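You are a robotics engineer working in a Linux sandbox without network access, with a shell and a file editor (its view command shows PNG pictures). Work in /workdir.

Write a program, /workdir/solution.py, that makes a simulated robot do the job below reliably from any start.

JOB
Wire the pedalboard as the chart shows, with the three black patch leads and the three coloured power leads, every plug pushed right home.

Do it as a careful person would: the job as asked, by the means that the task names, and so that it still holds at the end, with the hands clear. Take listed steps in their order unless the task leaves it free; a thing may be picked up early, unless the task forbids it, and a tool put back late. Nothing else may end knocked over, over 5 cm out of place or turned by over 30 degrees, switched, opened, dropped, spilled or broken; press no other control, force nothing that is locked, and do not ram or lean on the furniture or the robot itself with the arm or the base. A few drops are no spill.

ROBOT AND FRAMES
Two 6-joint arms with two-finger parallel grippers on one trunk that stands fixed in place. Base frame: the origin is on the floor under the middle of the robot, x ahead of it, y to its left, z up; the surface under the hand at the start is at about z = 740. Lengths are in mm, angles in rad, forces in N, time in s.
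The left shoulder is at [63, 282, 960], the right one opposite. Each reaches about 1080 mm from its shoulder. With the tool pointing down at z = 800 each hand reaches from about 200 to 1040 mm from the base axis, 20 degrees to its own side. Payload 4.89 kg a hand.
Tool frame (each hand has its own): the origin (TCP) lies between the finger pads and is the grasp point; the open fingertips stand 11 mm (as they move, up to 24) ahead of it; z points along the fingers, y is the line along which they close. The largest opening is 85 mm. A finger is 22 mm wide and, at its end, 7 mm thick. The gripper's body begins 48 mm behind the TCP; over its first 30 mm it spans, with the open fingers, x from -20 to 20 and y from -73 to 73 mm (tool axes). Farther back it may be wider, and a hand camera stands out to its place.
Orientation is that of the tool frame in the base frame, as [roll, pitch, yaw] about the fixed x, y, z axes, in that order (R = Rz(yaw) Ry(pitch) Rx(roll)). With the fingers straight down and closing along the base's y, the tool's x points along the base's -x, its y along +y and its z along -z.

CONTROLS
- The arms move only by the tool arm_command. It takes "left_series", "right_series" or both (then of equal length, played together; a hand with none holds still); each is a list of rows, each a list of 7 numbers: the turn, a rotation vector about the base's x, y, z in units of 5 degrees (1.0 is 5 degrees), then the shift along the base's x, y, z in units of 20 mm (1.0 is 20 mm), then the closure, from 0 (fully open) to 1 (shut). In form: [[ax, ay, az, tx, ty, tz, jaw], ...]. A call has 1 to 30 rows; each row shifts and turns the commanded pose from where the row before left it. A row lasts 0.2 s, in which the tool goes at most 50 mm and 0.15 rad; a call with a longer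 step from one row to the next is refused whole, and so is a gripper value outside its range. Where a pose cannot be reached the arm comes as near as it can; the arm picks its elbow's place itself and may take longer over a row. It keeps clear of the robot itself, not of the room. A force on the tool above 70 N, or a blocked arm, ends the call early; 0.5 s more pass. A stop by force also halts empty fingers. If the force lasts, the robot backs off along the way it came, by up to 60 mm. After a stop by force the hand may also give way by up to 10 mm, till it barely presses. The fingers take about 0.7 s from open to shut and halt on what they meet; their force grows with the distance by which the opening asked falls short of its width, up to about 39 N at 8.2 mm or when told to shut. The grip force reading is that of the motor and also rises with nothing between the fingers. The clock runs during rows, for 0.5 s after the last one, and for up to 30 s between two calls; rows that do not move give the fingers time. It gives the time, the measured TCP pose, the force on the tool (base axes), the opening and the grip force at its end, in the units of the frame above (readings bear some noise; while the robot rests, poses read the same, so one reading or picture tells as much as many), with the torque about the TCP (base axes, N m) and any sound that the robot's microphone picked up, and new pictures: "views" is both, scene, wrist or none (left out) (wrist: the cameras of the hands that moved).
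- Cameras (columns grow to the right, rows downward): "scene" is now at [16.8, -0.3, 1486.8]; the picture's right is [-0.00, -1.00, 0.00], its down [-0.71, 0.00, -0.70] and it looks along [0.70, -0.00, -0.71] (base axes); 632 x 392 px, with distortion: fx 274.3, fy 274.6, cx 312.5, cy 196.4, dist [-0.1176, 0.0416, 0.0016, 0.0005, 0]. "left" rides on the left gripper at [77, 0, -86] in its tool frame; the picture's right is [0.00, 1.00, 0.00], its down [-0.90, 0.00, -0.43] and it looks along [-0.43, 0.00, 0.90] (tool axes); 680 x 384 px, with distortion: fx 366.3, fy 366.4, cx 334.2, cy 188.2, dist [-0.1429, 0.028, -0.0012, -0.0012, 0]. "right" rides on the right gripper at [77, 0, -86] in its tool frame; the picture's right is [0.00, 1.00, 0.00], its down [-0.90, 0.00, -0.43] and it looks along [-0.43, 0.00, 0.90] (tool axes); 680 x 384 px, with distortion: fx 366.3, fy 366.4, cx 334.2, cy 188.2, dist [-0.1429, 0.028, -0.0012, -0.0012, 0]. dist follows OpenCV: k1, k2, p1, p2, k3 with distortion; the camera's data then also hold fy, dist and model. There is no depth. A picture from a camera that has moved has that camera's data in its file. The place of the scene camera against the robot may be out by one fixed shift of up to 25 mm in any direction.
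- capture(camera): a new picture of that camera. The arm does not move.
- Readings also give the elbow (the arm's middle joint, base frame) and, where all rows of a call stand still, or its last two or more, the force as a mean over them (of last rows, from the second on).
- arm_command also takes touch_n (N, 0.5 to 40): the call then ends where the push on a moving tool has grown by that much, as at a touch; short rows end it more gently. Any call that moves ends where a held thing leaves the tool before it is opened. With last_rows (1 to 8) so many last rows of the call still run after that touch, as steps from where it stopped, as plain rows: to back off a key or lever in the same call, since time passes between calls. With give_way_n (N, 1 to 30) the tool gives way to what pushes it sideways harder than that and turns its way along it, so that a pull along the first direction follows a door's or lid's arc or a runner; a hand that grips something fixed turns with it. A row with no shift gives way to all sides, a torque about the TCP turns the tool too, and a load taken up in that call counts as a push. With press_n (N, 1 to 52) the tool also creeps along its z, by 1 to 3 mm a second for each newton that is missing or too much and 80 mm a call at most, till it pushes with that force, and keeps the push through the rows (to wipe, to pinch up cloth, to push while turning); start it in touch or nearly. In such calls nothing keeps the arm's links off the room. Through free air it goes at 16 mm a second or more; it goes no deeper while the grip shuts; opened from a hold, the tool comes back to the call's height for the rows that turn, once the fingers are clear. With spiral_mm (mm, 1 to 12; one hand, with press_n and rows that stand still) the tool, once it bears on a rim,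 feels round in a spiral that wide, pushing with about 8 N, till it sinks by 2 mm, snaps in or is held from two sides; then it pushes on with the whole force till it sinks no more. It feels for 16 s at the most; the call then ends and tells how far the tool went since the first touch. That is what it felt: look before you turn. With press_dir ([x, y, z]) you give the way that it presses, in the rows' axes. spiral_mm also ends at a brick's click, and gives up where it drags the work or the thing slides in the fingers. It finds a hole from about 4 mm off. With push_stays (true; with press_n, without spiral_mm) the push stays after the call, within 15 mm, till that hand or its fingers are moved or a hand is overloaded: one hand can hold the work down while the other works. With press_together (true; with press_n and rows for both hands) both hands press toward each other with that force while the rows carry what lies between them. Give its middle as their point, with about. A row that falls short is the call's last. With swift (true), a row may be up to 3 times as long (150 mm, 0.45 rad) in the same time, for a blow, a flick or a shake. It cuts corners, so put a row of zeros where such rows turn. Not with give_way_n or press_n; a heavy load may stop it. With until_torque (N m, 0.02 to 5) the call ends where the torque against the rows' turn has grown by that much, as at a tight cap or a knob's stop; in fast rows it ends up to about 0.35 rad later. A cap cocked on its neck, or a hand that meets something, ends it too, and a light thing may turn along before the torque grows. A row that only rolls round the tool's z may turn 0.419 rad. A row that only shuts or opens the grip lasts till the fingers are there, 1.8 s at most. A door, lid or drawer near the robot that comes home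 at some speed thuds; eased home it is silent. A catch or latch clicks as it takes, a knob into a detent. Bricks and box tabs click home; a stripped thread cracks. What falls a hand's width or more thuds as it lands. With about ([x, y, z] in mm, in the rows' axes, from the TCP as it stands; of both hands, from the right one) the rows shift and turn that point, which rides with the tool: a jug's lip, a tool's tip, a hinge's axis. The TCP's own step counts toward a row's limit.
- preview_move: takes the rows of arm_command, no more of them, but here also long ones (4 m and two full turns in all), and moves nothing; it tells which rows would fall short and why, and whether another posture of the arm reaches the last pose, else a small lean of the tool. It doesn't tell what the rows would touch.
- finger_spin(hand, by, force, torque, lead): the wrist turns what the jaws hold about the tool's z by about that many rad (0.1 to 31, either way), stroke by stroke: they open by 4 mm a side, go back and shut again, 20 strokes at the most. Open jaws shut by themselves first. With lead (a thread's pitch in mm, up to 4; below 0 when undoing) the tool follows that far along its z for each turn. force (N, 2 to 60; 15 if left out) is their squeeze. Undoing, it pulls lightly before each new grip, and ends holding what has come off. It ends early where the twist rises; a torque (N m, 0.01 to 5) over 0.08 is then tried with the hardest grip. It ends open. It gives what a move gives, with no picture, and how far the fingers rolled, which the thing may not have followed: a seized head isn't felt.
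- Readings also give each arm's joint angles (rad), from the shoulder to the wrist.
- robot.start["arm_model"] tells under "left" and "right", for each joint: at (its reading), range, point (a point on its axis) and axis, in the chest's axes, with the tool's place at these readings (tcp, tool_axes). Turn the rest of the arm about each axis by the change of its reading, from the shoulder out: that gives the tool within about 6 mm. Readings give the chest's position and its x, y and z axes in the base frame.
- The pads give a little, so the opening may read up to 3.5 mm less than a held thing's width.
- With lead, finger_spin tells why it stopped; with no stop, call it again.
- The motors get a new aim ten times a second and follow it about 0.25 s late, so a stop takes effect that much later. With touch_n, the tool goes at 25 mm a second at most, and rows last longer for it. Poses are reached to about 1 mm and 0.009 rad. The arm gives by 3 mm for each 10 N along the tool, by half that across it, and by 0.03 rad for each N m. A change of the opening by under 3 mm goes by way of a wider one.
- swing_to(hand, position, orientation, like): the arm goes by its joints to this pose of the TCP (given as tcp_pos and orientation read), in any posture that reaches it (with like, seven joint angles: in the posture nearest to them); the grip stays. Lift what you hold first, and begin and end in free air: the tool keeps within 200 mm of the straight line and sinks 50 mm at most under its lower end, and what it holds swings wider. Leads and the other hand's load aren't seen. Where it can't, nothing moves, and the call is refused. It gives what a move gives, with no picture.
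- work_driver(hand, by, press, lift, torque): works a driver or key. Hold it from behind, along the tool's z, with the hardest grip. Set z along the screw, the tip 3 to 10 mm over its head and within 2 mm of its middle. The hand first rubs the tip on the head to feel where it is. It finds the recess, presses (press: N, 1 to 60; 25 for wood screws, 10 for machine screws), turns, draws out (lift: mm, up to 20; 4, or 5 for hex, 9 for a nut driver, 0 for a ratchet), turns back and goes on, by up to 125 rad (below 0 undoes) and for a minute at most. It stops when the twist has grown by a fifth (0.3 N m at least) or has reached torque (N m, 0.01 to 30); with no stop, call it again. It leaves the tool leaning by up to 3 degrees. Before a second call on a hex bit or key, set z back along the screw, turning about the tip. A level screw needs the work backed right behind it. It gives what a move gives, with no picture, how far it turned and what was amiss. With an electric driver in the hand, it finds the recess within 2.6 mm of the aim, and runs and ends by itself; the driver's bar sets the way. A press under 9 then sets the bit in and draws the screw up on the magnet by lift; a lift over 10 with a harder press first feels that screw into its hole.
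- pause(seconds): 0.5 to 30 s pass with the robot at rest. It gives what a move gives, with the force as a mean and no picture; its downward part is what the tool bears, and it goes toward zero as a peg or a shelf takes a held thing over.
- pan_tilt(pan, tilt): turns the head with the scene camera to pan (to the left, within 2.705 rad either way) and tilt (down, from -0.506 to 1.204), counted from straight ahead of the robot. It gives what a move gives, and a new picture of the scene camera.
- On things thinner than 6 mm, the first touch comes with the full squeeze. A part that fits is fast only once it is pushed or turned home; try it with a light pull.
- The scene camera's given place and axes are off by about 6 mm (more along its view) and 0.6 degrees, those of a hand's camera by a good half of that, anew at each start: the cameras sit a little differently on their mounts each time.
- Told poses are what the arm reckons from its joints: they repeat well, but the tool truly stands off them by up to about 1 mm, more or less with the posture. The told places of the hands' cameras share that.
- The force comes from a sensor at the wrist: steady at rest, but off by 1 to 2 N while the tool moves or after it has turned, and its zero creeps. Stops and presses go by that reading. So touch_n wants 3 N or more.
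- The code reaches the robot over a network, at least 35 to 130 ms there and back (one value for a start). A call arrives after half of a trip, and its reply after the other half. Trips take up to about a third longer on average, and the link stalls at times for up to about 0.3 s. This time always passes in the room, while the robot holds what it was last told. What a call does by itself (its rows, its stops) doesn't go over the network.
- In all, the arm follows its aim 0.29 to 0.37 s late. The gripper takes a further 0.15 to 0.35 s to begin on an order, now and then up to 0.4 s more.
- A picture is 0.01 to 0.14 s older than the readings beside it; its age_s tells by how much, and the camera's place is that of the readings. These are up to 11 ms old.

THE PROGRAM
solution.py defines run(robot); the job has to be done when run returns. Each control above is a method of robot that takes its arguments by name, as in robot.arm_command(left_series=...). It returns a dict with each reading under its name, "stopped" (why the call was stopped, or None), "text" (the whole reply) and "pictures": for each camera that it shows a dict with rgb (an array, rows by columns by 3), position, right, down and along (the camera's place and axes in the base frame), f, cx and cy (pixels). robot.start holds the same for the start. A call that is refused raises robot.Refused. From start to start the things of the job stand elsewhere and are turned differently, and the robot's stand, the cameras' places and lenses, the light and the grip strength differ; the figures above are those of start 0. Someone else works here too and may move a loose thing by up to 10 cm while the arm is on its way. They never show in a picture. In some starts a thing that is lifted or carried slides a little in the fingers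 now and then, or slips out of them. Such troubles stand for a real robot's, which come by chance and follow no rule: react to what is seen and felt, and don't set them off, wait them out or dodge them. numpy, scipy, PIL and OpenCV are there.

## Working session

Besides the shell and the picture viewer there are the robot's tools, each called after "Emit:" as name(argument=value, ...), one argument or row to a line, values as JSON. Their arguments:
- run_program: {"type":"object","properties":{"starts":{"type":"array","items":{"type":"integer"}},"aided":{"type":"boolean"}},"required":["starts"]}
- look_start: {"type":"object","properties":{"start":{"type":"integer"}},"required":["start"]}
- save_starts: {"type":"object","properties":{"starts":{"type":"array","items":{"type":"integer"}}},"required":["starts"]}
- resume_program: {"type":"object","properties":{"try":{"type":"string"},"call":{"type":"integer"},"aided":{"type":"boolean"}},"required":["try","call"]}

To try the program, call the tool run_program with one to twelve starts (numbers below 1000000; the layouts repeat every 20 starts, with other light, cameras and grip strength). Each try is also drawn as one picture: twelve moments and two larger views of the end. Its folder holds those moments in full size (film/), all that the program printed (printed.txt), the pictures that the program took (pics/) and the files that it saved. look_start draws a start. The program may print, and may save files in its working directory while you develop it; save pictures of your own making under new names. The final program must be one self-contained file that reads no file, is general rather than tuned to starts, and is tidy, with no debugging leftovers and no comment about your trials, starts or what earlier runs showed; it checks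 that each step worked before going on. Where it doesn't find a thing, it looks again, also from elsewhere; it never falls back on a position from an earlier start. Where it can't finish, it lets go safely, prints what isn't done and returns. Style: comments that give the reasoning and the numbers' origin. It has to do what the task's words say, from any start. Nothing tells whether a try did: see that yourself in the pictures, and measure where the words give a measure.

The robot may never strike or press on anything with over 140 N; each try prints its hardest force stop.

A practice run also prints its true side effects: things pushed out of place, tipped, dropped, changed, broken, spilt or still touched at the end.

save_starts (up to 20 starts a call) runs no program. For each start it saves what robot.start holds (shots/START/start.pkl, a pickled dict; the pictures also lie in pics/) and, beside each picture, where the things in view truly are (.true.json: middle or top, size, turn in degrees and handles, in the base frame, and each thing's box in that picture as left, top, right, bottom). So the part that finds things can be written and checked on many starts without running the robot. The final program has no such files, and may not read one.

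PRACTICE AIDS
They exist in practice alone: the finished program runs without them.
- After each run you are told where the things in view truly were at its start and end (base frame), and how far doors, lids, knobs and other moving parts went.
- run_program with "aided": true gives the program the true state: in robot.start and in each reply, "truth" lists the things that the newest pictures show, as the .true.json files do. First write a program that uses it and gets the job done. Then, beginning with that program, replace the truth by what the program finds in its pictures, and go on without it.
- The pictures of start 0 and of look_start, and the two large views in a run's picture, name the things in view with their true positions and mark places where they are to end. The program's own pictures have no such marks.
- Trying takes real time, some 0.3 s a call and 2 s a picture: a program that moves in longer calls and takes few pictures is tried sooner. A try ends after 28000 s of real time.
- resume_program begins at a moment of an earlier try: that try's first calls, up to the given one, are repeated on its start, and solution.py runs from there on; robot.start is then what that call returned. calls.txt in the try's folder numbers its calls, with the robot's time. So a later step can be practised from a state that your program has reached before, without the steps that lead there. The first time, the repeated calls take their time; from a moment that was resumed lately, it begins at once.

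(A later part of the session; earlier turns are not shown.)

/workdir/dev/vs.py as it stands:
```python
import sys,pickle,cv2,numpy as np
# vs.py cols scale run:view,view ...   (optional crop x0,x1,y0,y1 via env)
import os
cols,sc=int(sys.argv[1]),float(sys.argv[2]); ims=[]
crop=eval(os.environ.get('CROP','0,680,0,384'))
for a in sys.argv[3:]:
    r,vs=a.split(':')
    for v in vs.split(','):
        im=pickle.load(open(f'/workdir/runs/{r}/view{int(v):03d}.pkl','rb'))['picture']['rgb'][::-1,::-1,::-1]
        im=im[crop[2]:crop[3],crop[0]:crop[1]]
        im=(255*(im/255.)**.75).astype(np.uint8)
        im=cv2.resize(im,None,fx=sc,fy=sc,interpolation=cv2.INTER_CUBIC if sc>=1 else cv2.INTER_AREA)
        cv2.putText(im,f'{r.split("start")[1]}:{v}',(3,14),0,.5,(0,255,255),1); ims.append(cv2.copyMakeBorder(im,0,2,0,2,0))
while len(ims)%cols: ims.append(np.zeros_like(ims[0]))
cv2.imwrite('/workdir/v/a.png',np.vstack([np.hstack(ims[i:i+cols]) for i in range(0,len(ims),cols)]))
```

```bash
cd /workdir && awk '/===== CHORUS 9V/,/===== FUZZ 9V/' runs/017_start45/log.txt | cut -c1-220 | head -150
```

```text
   # ===== CHORUS 9V
> 175 t=395.0 r=654 arm r n=9  p=[537.8, -400.4, 1000.2] F=[-0.7, 0.0, -0.3] w=85.1 g=0.1  
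   # view 67
> 176 t=397.1 r=657 arm r n=7  p=[738.5, -400.7, 999.8] F=[0.0, -0.4, 0.1] w=85.1 g=0.0  
   # view 68
> 177 t=398.9 r=659 arm r n=5  p=[885.1, -400.1, 988.9] F=[-0.3, -0.4, 0.4] w=85.1 g=0.1  
   # view 69
   # option [ 153.4 -313.4] 3 1.08 0 None
   # option [ 154.3 -347.6] 2 1.07 1 None
   # option [ 153.4 -313.4] 3 1.08 0 None
   # option [ 154.3 -347.6] 2 1.07 1 None
   # draw CABLE 12.0 0
> 178 t=403.8 r=666 arm r n=6  p=[807.1, -386.9, 856.5] F=[-0.2, -0.4, 1.1] w=19.6 g=0.0  
   # view 70
   # cable 12.0 [ 795.1 -387.   745.1] [ 0. -0.] 0.66
> 179 t=405.4 r=668 arm r n=4  p=[794.9, -387.4, 786.3] F=[0.2, -0.1, 0.8] w=13.7 g=0.1  
> 180 t=409.1 r=671 arm r n=15 {'touch_n': 4.0} p=[794.6, -387.4, 764.4] F=[0.4, 0.2, 1.0] w=13.7 g=0.1 stopped in row 15 (right hand): the force on the tool changed by as much as was asked; the 
> 181 t=410.4 r=673 arm r n=1  p=[794.6, -387.4, 764.3] F=[0.2, 0.0, -0.2] w=2.8 g=21.1  
   # pinch 0.1999999999999318 2.8 [-0.5 -0.4  0.2]
> 182 t=412.2 r=677 arm r n=5  p=[795.1, -387.4, 823.8] F=[0.2, 0.0, -0.6] w=2.8 g=20.7  
> 183 t=419.0 r=690 arm r n=30 {'touch_n': 7.0} p=[645.1, -381.6, 824.0] F=[0.3, -0.5, 0.0] w=2.8 g=20.3  
> 184 t=425.7 r=703 arm r n=30 {'touch_n': 7.0} p=[494.8, -375.5, 823.6] F=[-0.2, 0.1, -0.2] w=2.8 g=21.3  
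> 185 t=426.7 r=706 arm r n=1 {'touch_n': 7.0} p=[494.8, -375.5, 823.7] F=[0.2, -0.2, 0.0] w=2.8 g=20.9  
> 186 t=430.7 r=713 arm r n=16 {'touch_n': 4.0} p=[495.1, -375.5, 765.4] F=[0.1, 0.0, -0.2] w=2.8 g=20.4  
> 187 t=432.2 r=715 arm r n=1  p=[495.0, -375.5, 765.5] F=[0.2, -0.3, -0.1] w=28.0 g=0.1  
> 188 t=434.0 r=717 arm r n=5  p=[494.9, -375.5, 855.9] F=[-0.1, 0.0, -0.4] w=28.0 g=0.0  
> 189 t=436.0 r=720 arm r n=6  p=[571.2, -374.7, 999.9] F=[-1.3, -0.6, -0.1] w=85.1 g=0.1  
   # view 71
> 190 t=438.1 r=723 arm r n=7  p=[772.5, -370.0, 999.8] F=[-1.1, 0.0, -0.9] w=85.1 g=0.0  
   # view 72
> 191 t=439.9 r=725 arm r n=5  p=[902.0, -366.6, 982.4] F=[-0.1, 0.3, -0.1] w=85.1 g=0.0  
   # view 73
   # option [-158.4 -363.8] -47 1.06 18 0
   # option [  52.1 -315.3] -18 1.05 12 0
> 192 t=444.5 r=730 arm r n=12  p=[526.4, -404.7, 856.0] F=[2.1, 0.7, -2.2] w=16.0 g=0.1  
   # view 74
   # pick [ 528.3 -405.8  745.1] [-0.7  0.2] -46 1.11
   # true []
> 193 t=446.2 r=732 arm r n=4  p=[517.3, -395.4, 786.0] F=[2.3, 0.7, -2.1] w=16.0 g=0.0  
> 194 t=449.9 r=734 arm r n=15 {'touch_n': 4.0} p=[516.9, -395.1, 764.2] F=[0.4, -0.1, 0.0] w=16.0 g=0.1 stopped in row 15 (right hand): the force on the tool changed by as much as was asked; the 
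> 195 t=451.2 r=736 arm r n=1  p=[516.9, -395.1, 764.2] F=[0.3, 0.1, -0.5] w=9.5 g=20.6  
   # pinch 0.10000000000002274 9.5 [-0.5 -0.4  0.1]
   # view 75
   # edge 0.92
   # hold [17.1 18.9] -0.6 0.72
> 196 t=457.4 r=749 arm r n=27  p=[616.1, 26.8, 825.4] F=[-2.6, -1.1, 2.4] w=9.5 g=20.5  
> 197 t=460.2 r=757 arm r n=10 {'touch_n': 7.0} p=[645.7, 28.0, 802.3] F=[0.3, 0.5, -0.4] w=9.5 g=21.4  
> 198 t=461.3 r=760 arm r n=2  p=[645.6, 28.1, 802.4] F=[0.6, 0.1, -0.7] w=9.5 g=20.4  
   # view 76
   # true []
   # edge 1.46
   # hold [17. 19.] -0.5 0.17
   # hole [0.8 0.1]
> 199 t=462.3 r=763 arm r n=1  p=[645.6, 28.1, 802.4] F=[0.3, 0.6, -0.7] w=9.5 g=20.6  
> 200 t=464.3 r=769 arm r n=6 {'touch_n': 14.0} p=[657.0, 29.3, 802.1] F=[-4.0, 2.2, -0.1] w=9.5 g=20.8  
   # push -5.0 7.0 4.3 False 
> 201 t=465.6 r=774 arm r n=3 {'touch_n': 9.7253220849754} p=[663.0, 29.2, 802.2] F=[-6.1, 2.0, 0.6] w=9.5 g=20.4  {'heard': 'snap'}
   # push 1.0 1.0 6.4 False snap
> 202 t=466.6 r=777 arm r n=1  p=[663.9, 29.4, 802.3] F=[-7.4, 2.4, 1.1] w=9.5 g=21.1  
   # push 2.6 0.1 7.7 False 
> 203 t=467.6 r=780 arm r n=1  p=[664.1, 29.4, 802.4] F=[-12.2, 1.4, 2.6] w=9.5 g=20.9  
   # push 4.2 -0.1 12.5 False 
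> 204 t=468.5 r=782 arm r n=1  p=[664.1, 29.3, 802.4] F=[-0.7, 3.2, 0.2] w=9.5 g=20.8  
> 205 t=470.4 r=785 arm r n=1  p=[664.1, 28.3, 802.3] F=[-0.2, 0.0, 0.4] w=14.8 g=0.0  
> 206 t=471.9 r=787 arm r n=4  p=[663.9, 28.3, 856.4] F=[0.0, 0.2, 0.0] w=14.8 g=0.0  
   # view 77
   # gap 0.29999999999983373
   # true []
   # ===== POWER CHORUS
> 207 t=474.5 r=790 arm r n=9  p=[494.6, -170.7, 1000.1] F=[-0.4, -0.3, -0.7] w=85.1 g=0.0  
   # view 78
> 208 t=476.5 r=793 arm r n=6  p=[665.2, -168.5, 1000.6] F=[-0.8, 0.0, -0.3] w=85.1 g=0.1  
   # view 79
> 209 t=479.5 r=797 arm r n=8  p=[492.2, 26.3, 1000.5] F=[0.0, -0.6, -0.3] w=85.1 g=0.1  
   # view 80
> 210 t=481.4 r=799 arm r n=6  p=[662.3, 28.1, 1000.2] F=[-0.5, -0.4, -0.5] w=85.1 g=0.1  
   # view 81
> 211 t=485.7 r=803 arm r n=13  p=[538.1, -399.8, 1001.0] F=[-0.7, 0.4, -0.2] w=85.1 g=0.0  
   # view 82
> 212 t=487.8 r=806 arm r n=7  p=[738.8, -399.2, 999.7] F=[-0.2, -0.4, -0.7] w=85.1 g=0.0  
   # view 83
> 213 t=489.6 r=808 arm r n=5  p=[885.1, -400.0, 988.4] F=[0.0, -0.2, -0.3] w=85.1 g=0.1  
   # view 84
   # option [-114.7  -94.6] -124 0.67 134 0
   # option [-114.7  -94.6] -124 0.67 134 0
   # draw PIN 0.0 10
> 214 t=494.7 r=814 arm r n=13  p=[567.9, -136.6, 856.0] F=[-2.6, -0.8, 3.2] w=20.4 g=0.1  
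   # view 85
POWER CHORUS: the plug isn't where it was seen
> 215 t=495.9 r=815 arm r n=1  p=[568.0, -136.8, 856.1] F=[-2.2, -1.4, 3.0] w=20.4 g=0.0  
> 216 t=498.5 r=818 arm r n=9  p=[460.0, -89.4, 1000.0] F=[-0.3, -0.3, -0.7] w=85.1 g=0.1  
   # view 86
> 217 t=500.4 r=821 arm r n=6  p=[630.0, -86.9, 999.6] F=[-0.5, -0.6, -0.3] w=85.1 g=0.1  
   # view 87
> 218 t=503.2 r=825 arm r n=6  p=[458.3, -23.9, 999.9] F=[0.0, -0.3, -0.6] w=85.1 g=0.1  
   # view 88
> 219 t=505.2 r=827 arm r n=6  p=[628.9, -21.7, 1000.2] F=[-0.5, -0.6, -0.5] w=85.1 g=0.0  
   # view 89
> 220 t=508.9 r=832 arm r n=10  p=[573.5, -372.8, 999.8] F=[-0.5, -0.1, -0.6] w=85.1 g=0.1  
   # view 90
> 221 t=511.0 r=834 arm r n=7  p=[773.3, -369.0, 1000.4] F=[-0.4, -0.3, -0.3] w=85.1 g=0.0  
   # view 91
> 222 t=512.8 r=837 arm r n=5  p=[903.3, -366.1, 981.2] F=[0.2, 0.0, -0.1] w=85.1 g=0.1  
   # view 92
   # option [-115.   -94.9] -124 0.67 152 0
   # option [-115.   -94.9] -124 0.67 152 0
   # draw PIN 0.0 139
> 223 t=518.0 r=843 arm r n=13  p=[567.2, -137.5, 856.4] F=[-2.2, -1.1, 3.7] w=19.9 g=0.0  
   # view 93
POWER CHORUS: the plug isn't where it was seen
> 224 t=519.1 r=844 arm r n=1  p=[567.4, -137.6, 856.5] F=[-2.2, -1.2, 3.3] w=19.9 g=0.1  
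> 225 t=521.7 r=847 arm r n=9  p=[424.5, -140.7, 1000.3] F=[-0.2, -0.5, -0.8] w=85.1 g=0.1  
   # view 94
> 226 t=523.6 r=850 arm r n=6  p=[595.0, -138.1, 999.7] F=[-0.3, 0.3, -0.8] w=85.1 g=0.0  
   # view 95
> 227 t=526.6 r=854 arm r n=7  p=[421.2, 24.9, 1000.0] F=[-0.4, -0.2, -0.2] w=85.1 g=0.1  
   # view 96
> 228 t=528.6 r=856 arm r n=6  p=[592.3, 27.5, 1000.0] F=[-0.4, -0.1, -0.3] w=85.1 g=0.1  
   # view 97
   # option [-112.7  -91. ] -127 0.82 66 0
> 229 t=534.0 r=862 arm r n=19  p=[573.7, -130.8, 856.4] F=[5.4, 1.3, -5.3] w=16.0 g=0.0  
   # view 98
   # pick [ 572.8 -134.3  745.1] [0.1 2.4] -118 0.76
   # true []
> 230 t=535.8 r=866 arm r n=4  p=[581.7, -120.7, 787.5] F=[7.0, 1.2, -2.8] w=16.8 g=0.6  
> 231 t=537.4 r=873 arm r n=15 {'touch_n': 4.0} p=[581.8, -120.9, 781.0] F=[1.7, -0.7, 3.9] w=16.5 g=0.1 stopped in row 5 (right hand): the force on the tool changed by as much as was asked; the  
> 232 t=543.2 r=896 arm r n=1  p=[582.1, -121.4, 781.0] F=[2.4, -0.7, 2.8] w=3.1 g=4.1  
   # pinch 16.899999999999977 3.1 [ 1.9 -0.7 16.9]
> 233 t=545.4 r=903 arm r n=1  p=[581.9, -121.8, 781.2] F=[-2.1, 0.4, 0.7] w=14.8 g=0.0  
> 234 t=547.0 r=907 arm r n=4  p=[580.3, -121.1, 854.8] F=[-0.1, 0.2, 0.1] w=15.1 g=0.0  
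POWER CHORUS: something keeps the fingers from closing round the plug
> 235 t=548.0 r=907 arm r n=1  p=[580.5, -121.0, 854.8] F=[-0.3, 0.2, -0.4] w=15.1 g=0.1  
> 236 t=552.1 r=911 arm r n=17  p=[492.5, -73.2, 999.2] F=[-5.8, -1.2, 4.8] w=84.8 g=0.0  
   # view 99
> 237 t=554.1 r=914 arm r n=6  p=[663.6, -70.6, 999.0] F=[-5.7, -1.4, 4.7] w=84.8 g=0.0  
   # view 100
> 238 t=557.1 r=918 arm r n=6  p=[492.7, -24.0, 999.2] F=[-5.4, -1.5, 4.6] w=84.8 g=0.1  
   # view 101
> 239 t=559.0 r=921 arm r n=6  p=[663.2, -21.5, 999.1] F=[-5.8, -2.1, 5.0] w=84.8 g=0.0  
   # view 102
> 240 t=563.0 r=926 arm r n=11  p=[537.6, -373.2, 999.1] F=[-5.9, -2.1, 5.2] w=84.8 g=0.1  
   # view 103
> 241 t=565.2 r=929 arm r n=7  p=[738.7, -370.6, 999.4] F=[-5.7, -2.0, 5.1] w=84.8 g=0.0  
   # view 104
> 242 t=567.0 r=931 arm r n=5  p=[884.6, -367.0, 988.0] F=[-5.1, -1.3, 5.4] w=84.8 g=0.0  
   # view 105
POWER CHORUS: no part of the blue lead is within reach
> 243 t=569.5 r=934 arm r n=1  p=[884.6, -366.9, 987.5] F=[-5.2, -1.4, 5.4] w=84.8 g=0.0  
> 244 t=573.0 r=938 arm r n=14  p=[459.3, -124.2, 999.0] F=[-5.4, -1.5, 5.0] w=84.8 g=0.1  
   # view 106
```

```bash
cd /workdir && python3 dev/vs.py 2 1.2 017_start45:71,78,79,85,98,100
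```

```text
(no output)
```

View /workdir/v/a.png

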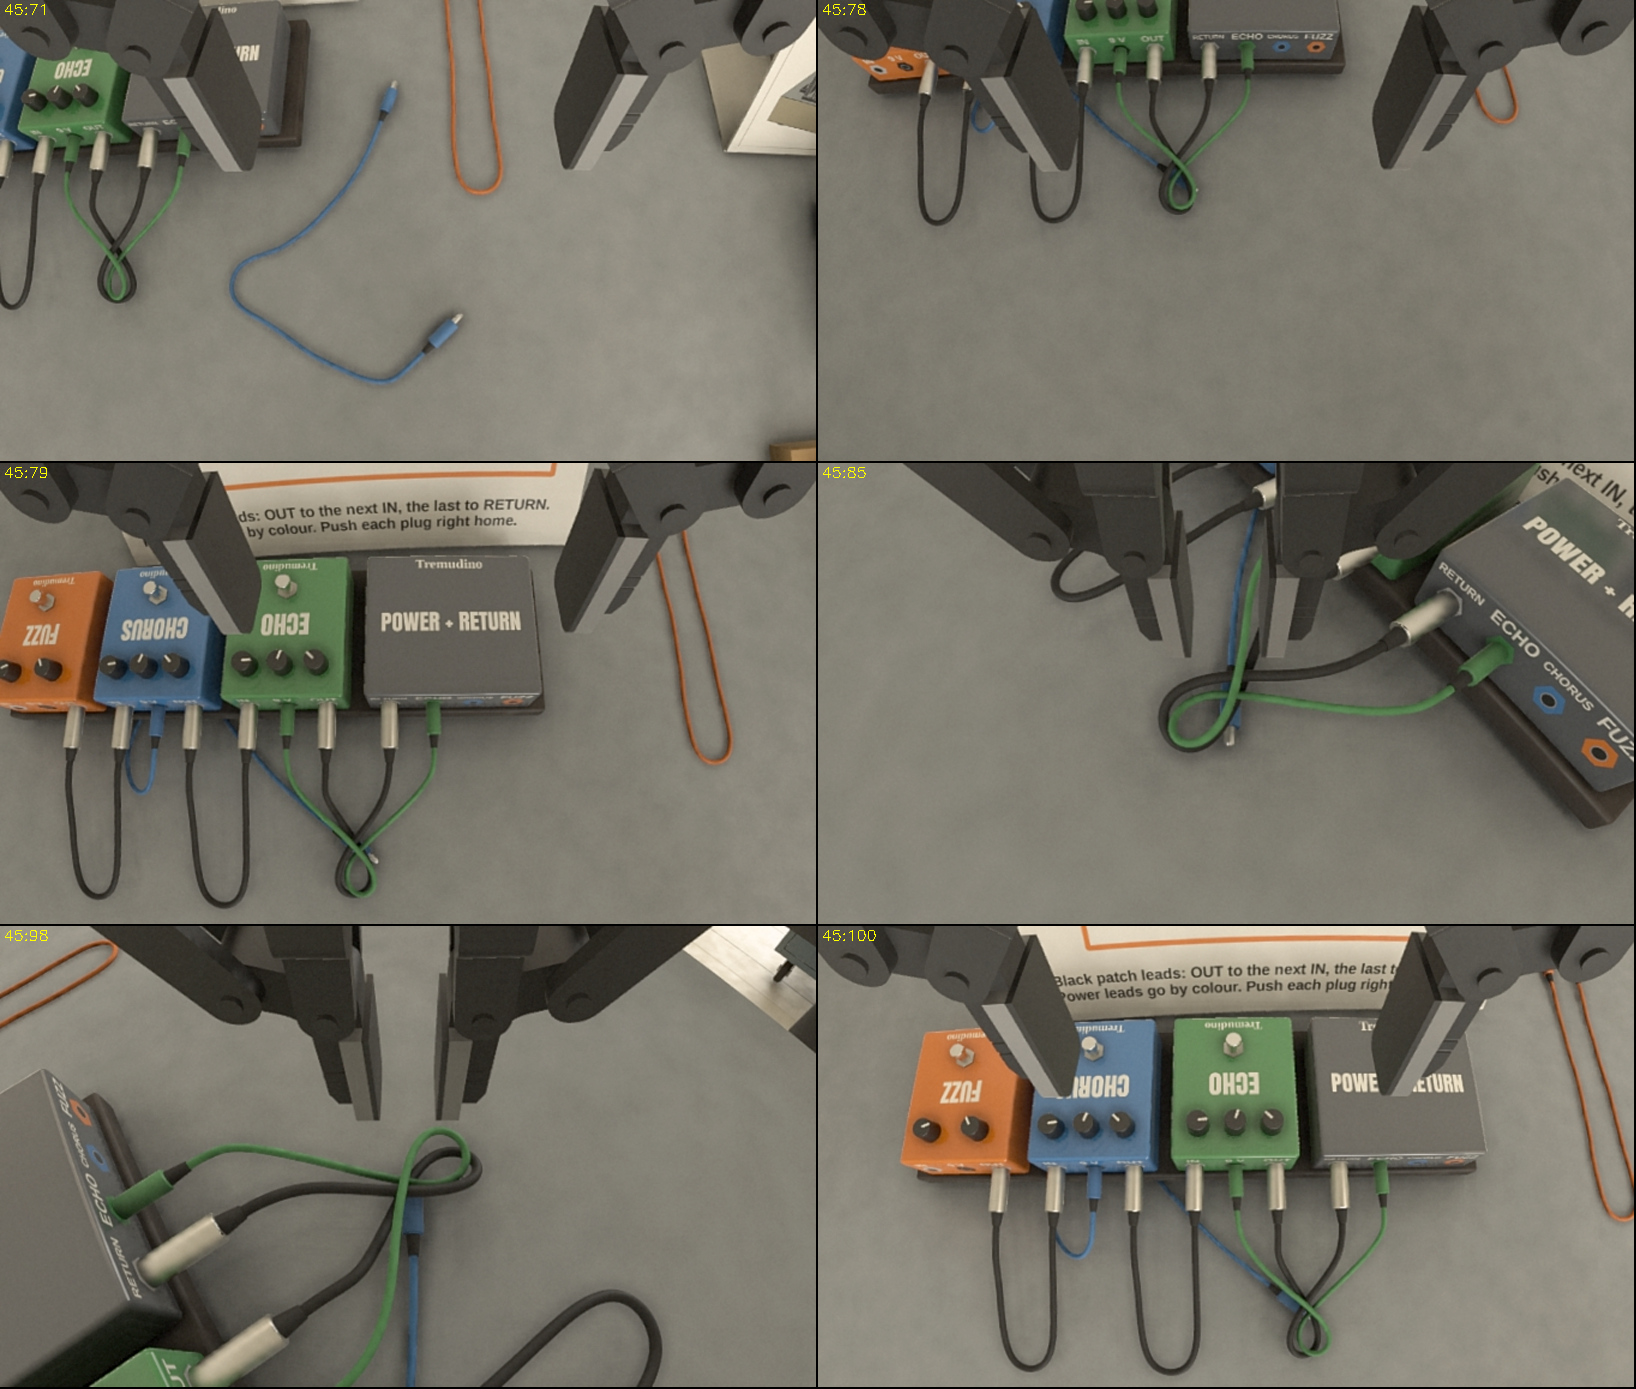

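```bash
cd /workdir && python3 dev/vs.py 2 1.2 017_start45:74,75,76,77,80,96; ls runs/017_start45 | grep -v view; ls runs/017_start45/film
```

```text
calls.txt
film
film.png
log.txt
pics
printed.txt
solution.py
00_0s.png
01_41s.png
02_95s.png
03_136s.png
04_216s.png
05_290s.png
06_450s.png
07_620s.png
08_763s.png
09_895s.png
10_1104s.png
11_1237s.png
```

View /workdir/v/a.png

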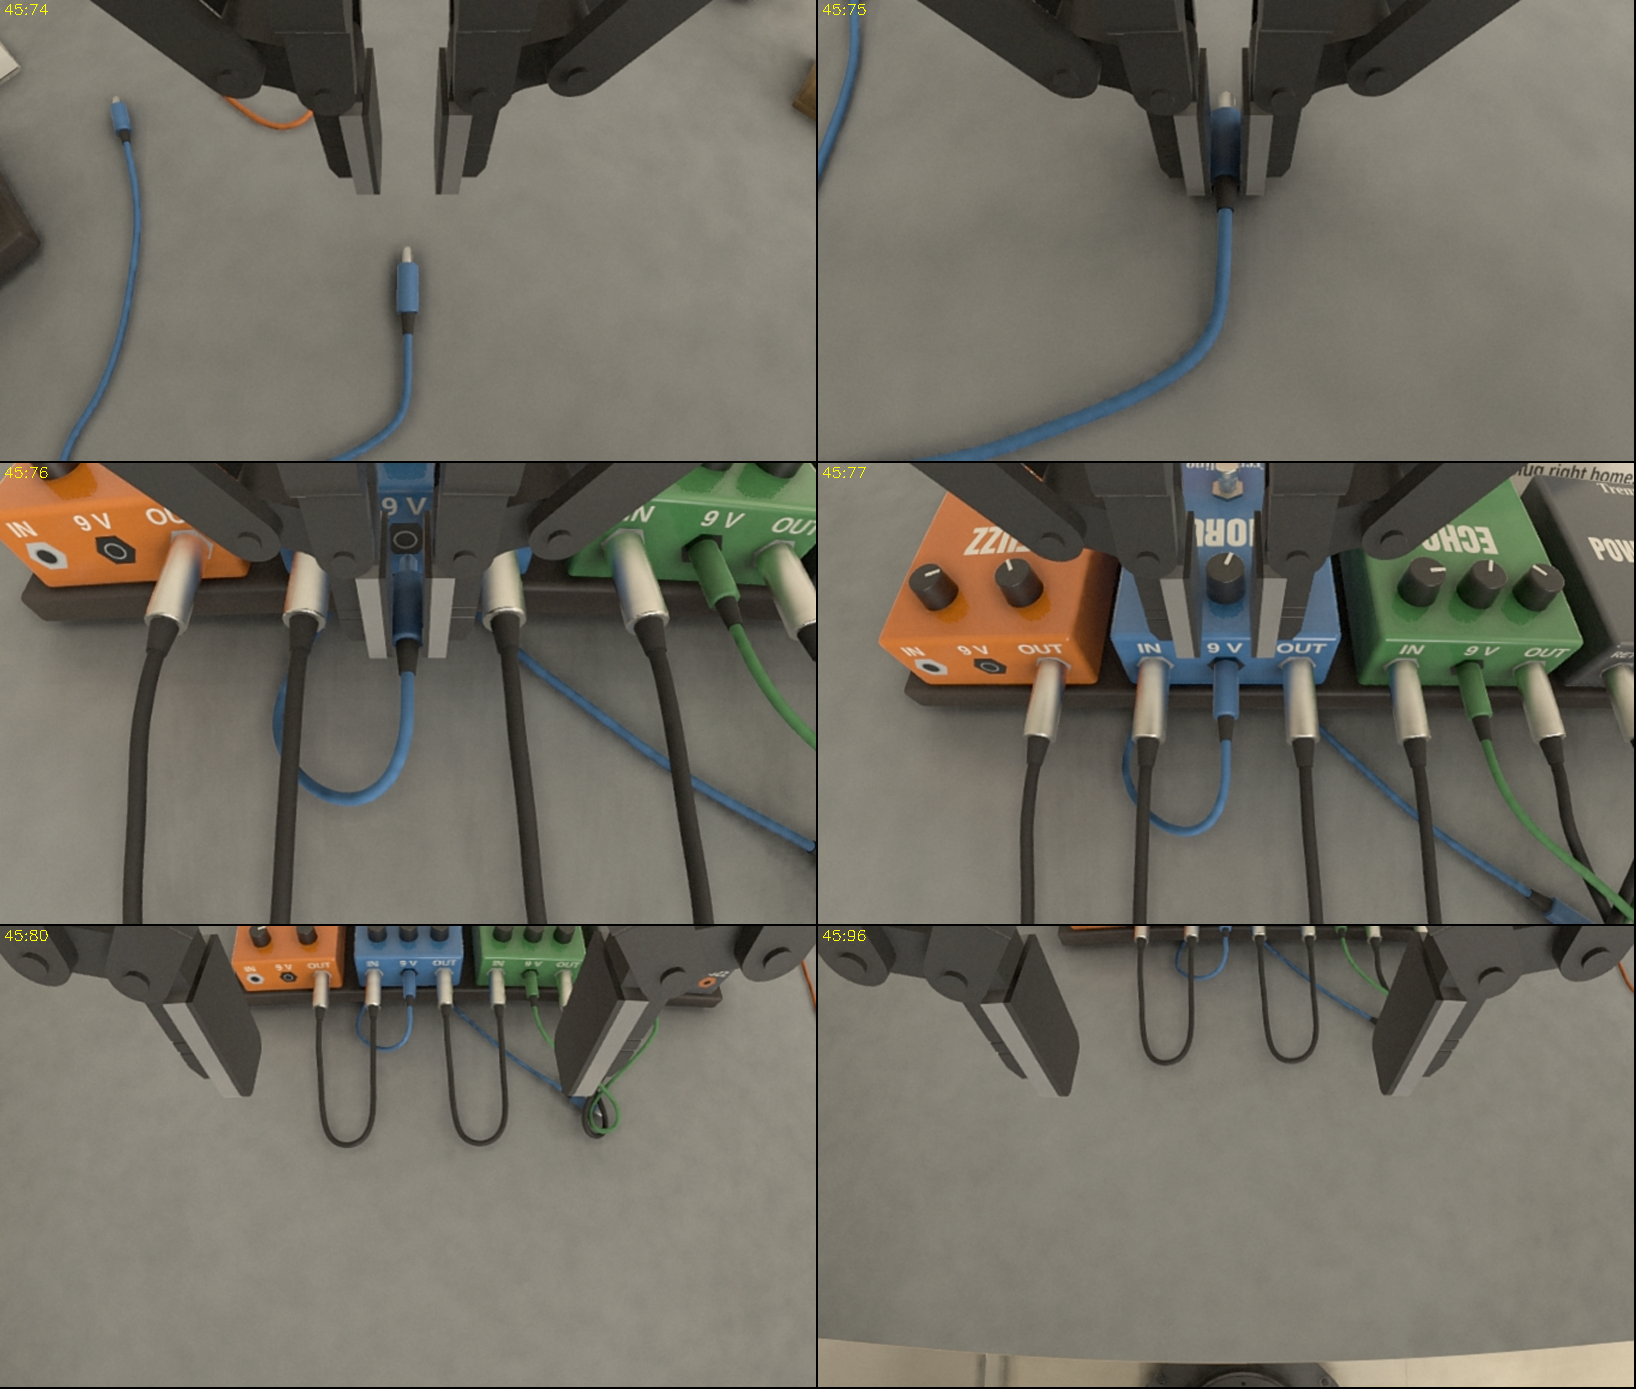

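```bash
cd /workdir && cat dev/lib.py dev/debug.py dev/sub.py; ls dev; python3 dev/brief.py '017_start4[67]' | sed 's/ h\[[^]]*\] [-0-9.]*//g; s/hole \[[^]]*\] //g' | cut -c1-400
```

```text
import glob,json,pickle,os,sys
_s=''.join(open(f).read() for f in sorted(glob.glob('/workdir/src/[a-y]_*.py')))
def DBG(*a): print(*a)
def SAVE(*a): pass
JOB=TRUE=SAVE
def DBG2(*a): pass
open('/tmp/_lib.py','w').write(_s)
exec(compile(_s,'/tmp/_lib.py','exec'))
np.set_printoptions(precision=2,suppress=True,linewidth=160)
def load(f):
    d=json.load(open(f[:-4]+'.json')); d={k:(np.array(v) if isinstance(v,list) else v) for k,v in d.items()}
    d['rgb']=cv2.imread(f)[...,::-1].copy(); return d
def tile(ims,cols,out):
    H=max(i.shape[0] for i in ims);W=max(i.shape[1] for i in ims)
    ims=[cv2.copyMakeBorder(np.clip(i,0,255).astype(np.uint8),0,H-i.shape[0]+2,0,W-i.shape[1]+2,0) for i in ims]
    while len(ims)%cols: ims.append(np.zeros_like(ims[0]))
    cv2.imwrite(out,np.vstack([np.hstack(ims[i:i+cols]) for i in range(0,len(ims),cols)])[...,::-1])
def lv(f):
    d=pickle.load(open(f,'rb')); v=View(d['picture'],d['mount']); v.d=d
    v.board=Frame(*d['board']) if d['board'] else None
    if 'finger_boxes' in globals(): v.fingers=[b@d['axes'].T+d['position'] for b in finger_boxes(float(d['width']))]
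    return v
def show(m,plugs=(),lines=(),sc=1.):
    im=(m.ratio*110*(.5+.5*m.seen[...,None])).clip(0,255).astype(np.uint8)
    im=cv2.resize(im,None,fx=sc,fy=sc,interpolation=cv2.INTER_AREA if sc<1 else cv2.INTER_CUBIC)
    px=lambda P:((((P-m.origin)[...,1::-1]+.5)*sc-.5)*16).round().astype(np.int32)
    for p in plugs:
        k=p.kind; r=k.radius+1
        cv2.polylines(im,[px(p.frame.world([[k.pin,0,0],[0,r,0],[-k.body,r,0],[-k.body,-r,0],[0,-r,0]]))],True,(255,0,255),1,cv2.LINE_AA,4)
    for l in lines: cv2.polylines(im,[px(l)],False,(255,255,0),1,cv2.LINE_AA,4)
    return im[::-1,::-1].copy()
import re
def held_views(run):
    """(socket, kind, [view numbers: lift, standoff, pressed, released], [truth lines])"""
    L=open(f'/workdir/runs/{run}/log.txt').read().split('=====')[1:]
    for part in L:
        name=part.split('\n')[0].strip()
        if '# hole' not in part: continue
        kind=[k for k,a,b in WIRING if name in (a,b)][0]
        v=int(re.findall(r'# view (\d+)',part.split('# hole')[0])[-1])
        yield name,kind,v
def truth_in_hand(v,kind):
    d=v.d; T=[t for t in d['truth'] or [] if 'plug' in t['name'] and ('patch' if kind is PATCH else kind.colour) in t['name']]
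    T=[t for t in T if np.linalg.norm(np.array(t['centre'])-d['position'])<30]
    if not T: return None
    t=T[0]; return (np.array(t['centre'])-d['position'])@d['axes']*[-1,1,-1], t.get('tilt',90)-90


import pickle as _pickle, time as _time
_N=[0,0,None,None]
def JOB(j): _N[3]=j
np.set_printoptions(precision=1,suppress=True,linewidth=200,legacy='1.25')
_LOG=open('log.txt','w'); _print=print
def print(*a,**k):
    _print(*a,**k); _log(*a)
def _log(*a,**k): _print(*a,file=_LOG,flush=True)
def DBG(*a): _log('   #',*a)
def DBG2(*a): pass
def SAVE(hand):
    _N[0]+=1
    b=_N[3].board if _N[3] else None
    _pickle.dump(dict(picture=hand.picture,mount=hand.mount,side=hand.side,position=hand.position,axes=hand.axes,width=hand.width,
        board=None if b is None else (b.origin,b.yaw),truth=_N[2],call=_N[1]),open(f'view{_N[0]:03d}.pkl','wb'))
    _log(f'   # view {_N[0]}')
class _Spy:
    def __init__(s,r): s.r=r; s.start=r.start; s.Refused=r.Refused; s.t0=_time.time()
    def __getattr__(s,name):
        f=getattr(s.r,name)
        def call(**k):
            t=_time.time(); l=f(**k); _N[1]+=1
            if l.get('truth'): _N[2]=l['truth']
            h='left' if 'left_series' in k or k.get('camera')=='left' else 'right'
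            opts={a:(np.round(b,2).tolist() if a=='press_dir' else b) for a,b in k.items() if 'series' not in a and a!='views'}
            _log(f"> {_N[1]} t={l.get('t')} r={_time.time()-s.t0:.0f} {name[:3]} {h[0]} n={len(k.get(h+'_series',[]))} {opts or ''} p={l.get(h+'_tcp_pos')} F={l.get(h+'_wrist_force')} w={l.get(h+'_width')} g={l.get(h+'_grip_force')}",(l.get('stopped') or '')[:90],
               {a:b for a,b in l.items() if a not in _BASE and 'allow' not in a and 'stopped' not in a and 'mean force' not in a} or '',flush=True)
            return l
        return call
_BASE={'truth','stopped','text','t','pictures','chest position','chest axes','head pan, tilt'}|{h+'_'+k for h in('left','right') for k in ('tcp_pos','orientation','wrist_force','torque','width','grip_force','joint angles','elbow')}
def TRUE(name,near,r=40):
    DBG('true',[(t['centre'],t.get('yaw',-90)+90,t.get('tilt')) for t in _N[2] or [] if name in t['name'] and np.linalg.norm(np.array(t['centre'])-near)<r])
_run=run
def run(robot): _run(_Spy(robot))
def sub(p,*pairs):
    p='/workdir/'+p; s=open(p).read()
    for a,b in pairs:
        assert s.count(a)==1,(p,a,s.count(a))
        s=s.replace(a,b)
    open(p,'w').write(s)
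base0.py
brief.py
cam0.py
debug.py
det.py
e1.py
e2.py
e3.py
e4.py
e5.py
e6.py
final.sh
lib.py
m1.py
m2.py
main_pa.py
mk.sh
sheet.py
sub.py
t1.py
t10.py
t11.py
t12.py
t13.py
t14.py
t2.py
t3.py
t4.py
t5.py
t6.py
t7.py
t8.py
t9.py
vs.py
x_force.py
x_survey.py
## 017_start46
POWER ECHO: v68 [pinch 3.8 w10.0] {something keeps the fingers from closing round the plug} v71 PIN 0.0 0 v72 [pinch 8.9 w0.0] {the fingers shut on nothing} v75 CABLE 12.0 0 v76 [pinch 0.0 w1.2] {the fingers shut on nothing} v78 CABLE 28.0 0 v79 [pinch 0.4 w1.2] {the fingers shut on nothing} v81 PIN 0.0 130 v82 [pinch 9.2 w0.0] {the fingers shut on nothing} v85 CABLE 12.0 130 v86 [pinch 0.1 w1.6] 
FUZZ 9V: v109 [pinch 0.9 w10.0] v110 v114 [pinch 2.0 w10.0] {something keeps the fingers from closing round the plug} v117 CABLE 12.0 0 v118 [pinch 0.2 w2.0] v122 [pinch 0.1 w9.6] v123 v124 push(3 lack 0.5 F8.7) v125 gap-0.1 
inspect: v133 0.3 0.4 0.1 0.2 0.2 0.9 0.4 0.7 0.7 0.7 0.2 0.8 {All twelve plugs are home.} 
> 349 t=811.0 r=1340 arm l n F 12.5 18.4 20.0 17.8 14.1 15.9 9.5 9.7 12.0 14.3 8.7 10.0
## 017_start47
CHORUS IN: v36 CABLE 16.0 11 v37 [pinch 0.6 w4.3] v40 CABLE 16.0 2 v41 [pinch 0.4 w4.3] v43 CABLE 52.0 0 v44 [pinch 0.3 w4.0] v46 CABLE 16.0 2 v47 [pinch 5.0 w4.0] v51 [pinch 0.1 w12.7] v52 v53 push(5 lack -0.4 F17.3) v54 gap-0.0 
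CHORUS 9V: v84 [pinch 0.3 w9.9] v85 v89 [pinch 0.1 w9.6] v90 v93 [pinch 0.0 w9.6] v94 v95 hole None push(4 lack 0.4 F14.8) v96 gap0.09 
FUZZ 9V: v106 [pinch 0.1 w9.9] v107 v110 CABLE 28.0 0 v111 [pinch 0.1 w2.8] v115 [pinch 0.1 w9.6] v116 v119 [pinch 0.2 w9.9] v120 v121 push(4 lack 0.1 F14.0) v122 gap0.09 
inspect: v130 -0.3 -0.3 -0.3 -0.3 0.2 0.4 0.3 0.4 0.4 0.2 0.5 0.5 {All twelve plugs are home.} 
> 367 t=895.7 r=1467 arm r n F 16.6 16.4 22.3 17.8 17.3 16.9 9.1 10.0 14.8 13.3 14.0 12.9
```

```bash
cd /workdir && python3 dev/vs.py 3 0.9 017_start46:65,67,68,72,76,79,82,86,88,100,132,133; awk '/===== POWER ECHO/,/===== CHORUS 9V/' runs/017_start46/log.txt | grep -v '^>' | cut -c1-120 | tr '\n' ' ' | sed 's/   # / | /g'
```

```text
 | ===== POWER ECHO  | view 66  | view 67  | option [ -90.1 -278.4] -103 0.95 87 0  | view 68  | pick [ 601.  -196.2  745.1] [-0.2 -0.8] -103 0.99  | true []  | pinch 3.7999999999999545 10.0 [ 0.9 -0.6  3.8] POWER ECHO: something keeps the fingers from closing round the plug  | view 69  | view 70  | view 71  | option [ -90.8 -276. ] -115 1.07 205 0  | option [ -90.8 -276. ] -115 1.07 205 0  | draw PIN 0.0 0  | view 72  | pick [ 601.9 -192.7  745.1] [-1.7 -0. ] -117 1.08  | true []  | pinch 8.899999999999977 0.0 [ 0.7 -0.8  8.9] POWER ECHO: the fingers shut on nothing  | view 73  | view 74  | view 75  | option [ -92.3 -274.8] -116 1.07 209 0  | option [ -92.3 -274.8] -116 1.07 209 0  | draw CABLE 12.0 0  | view 76  | cable 12.0 [ 621.4 -152.4  745.1] [-0. -0.] 0.62  | pinch 0.0 1.2 [0.2 0.9 0. ] POWER ECHO: the fingers shut on nothing  | view 77  | view 78  | option [ -92.3 -276.1] -116 1.07 216 0  | option [ -92.3 -276.1] -116 1.07 216 0  | draw CABLE 28.0 0  | view 79  | cable 28.0 [ 630.1 -140.3  745.1] [1. 0.] 0.64  | pinch 0.39999999999997726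 1.2 [ 0.8 -0.9  0.4] POWER ECHO: the fingers shut on nothing  | view 80  | view 81  | option [ -92.7 -275.9] -119 1.08 214 0  | option [ -92.7 -275.9] -119 1.08 214 0  | draw PIN 0.0 130  | view 82  | pick [ 601.1 -191.9  745.1] [-2.8  0.5] -120 1.07  | true []  | pinch 9.199999999999932 0.0 [0.1 0.4 9.2] POWER ECHO: the fingers shut on nothing  | view 83  | view 84  | view 85  | option [ -91.7 -276.4] -115 1.09 201 0  | option [ -91.7 -276.4] -115 1.09 201 0  | draw CABLE 12.0 130  | view 86  | cable 12.0 [ 622.  -154.1  745.1] [0.5 0. ] 0.61  | pinch 0.10000000000002274 1.6 [0.6 0.  0.1]  | view 87  | view 88  | option [-163.4 -233.1] -137 1.08 0 0  | view 89  | pick [ 531.  -146.5  745.1] [-1.5 -0.9] -139 1.15  | true []  | pinch 0.2999999999999545 10.0 [0.3 0.2 0.3]  | view 90  | edge 0.89  | hold [16.5 19.3] 0.1 0.88  | view 91  | true []  | edge 1.22  | hold [17.4 18.7] -1.1 0.11  | hole [-0.2 -0.2]  | push -5.0 6.5 4.5 False   | push 1.0 0.7 6.2 False snap  | push 2.6 0.5 9.7 False   | view 92  | gap 0.1999999999998323  | true []  | ===== CHORUS 9V 
```

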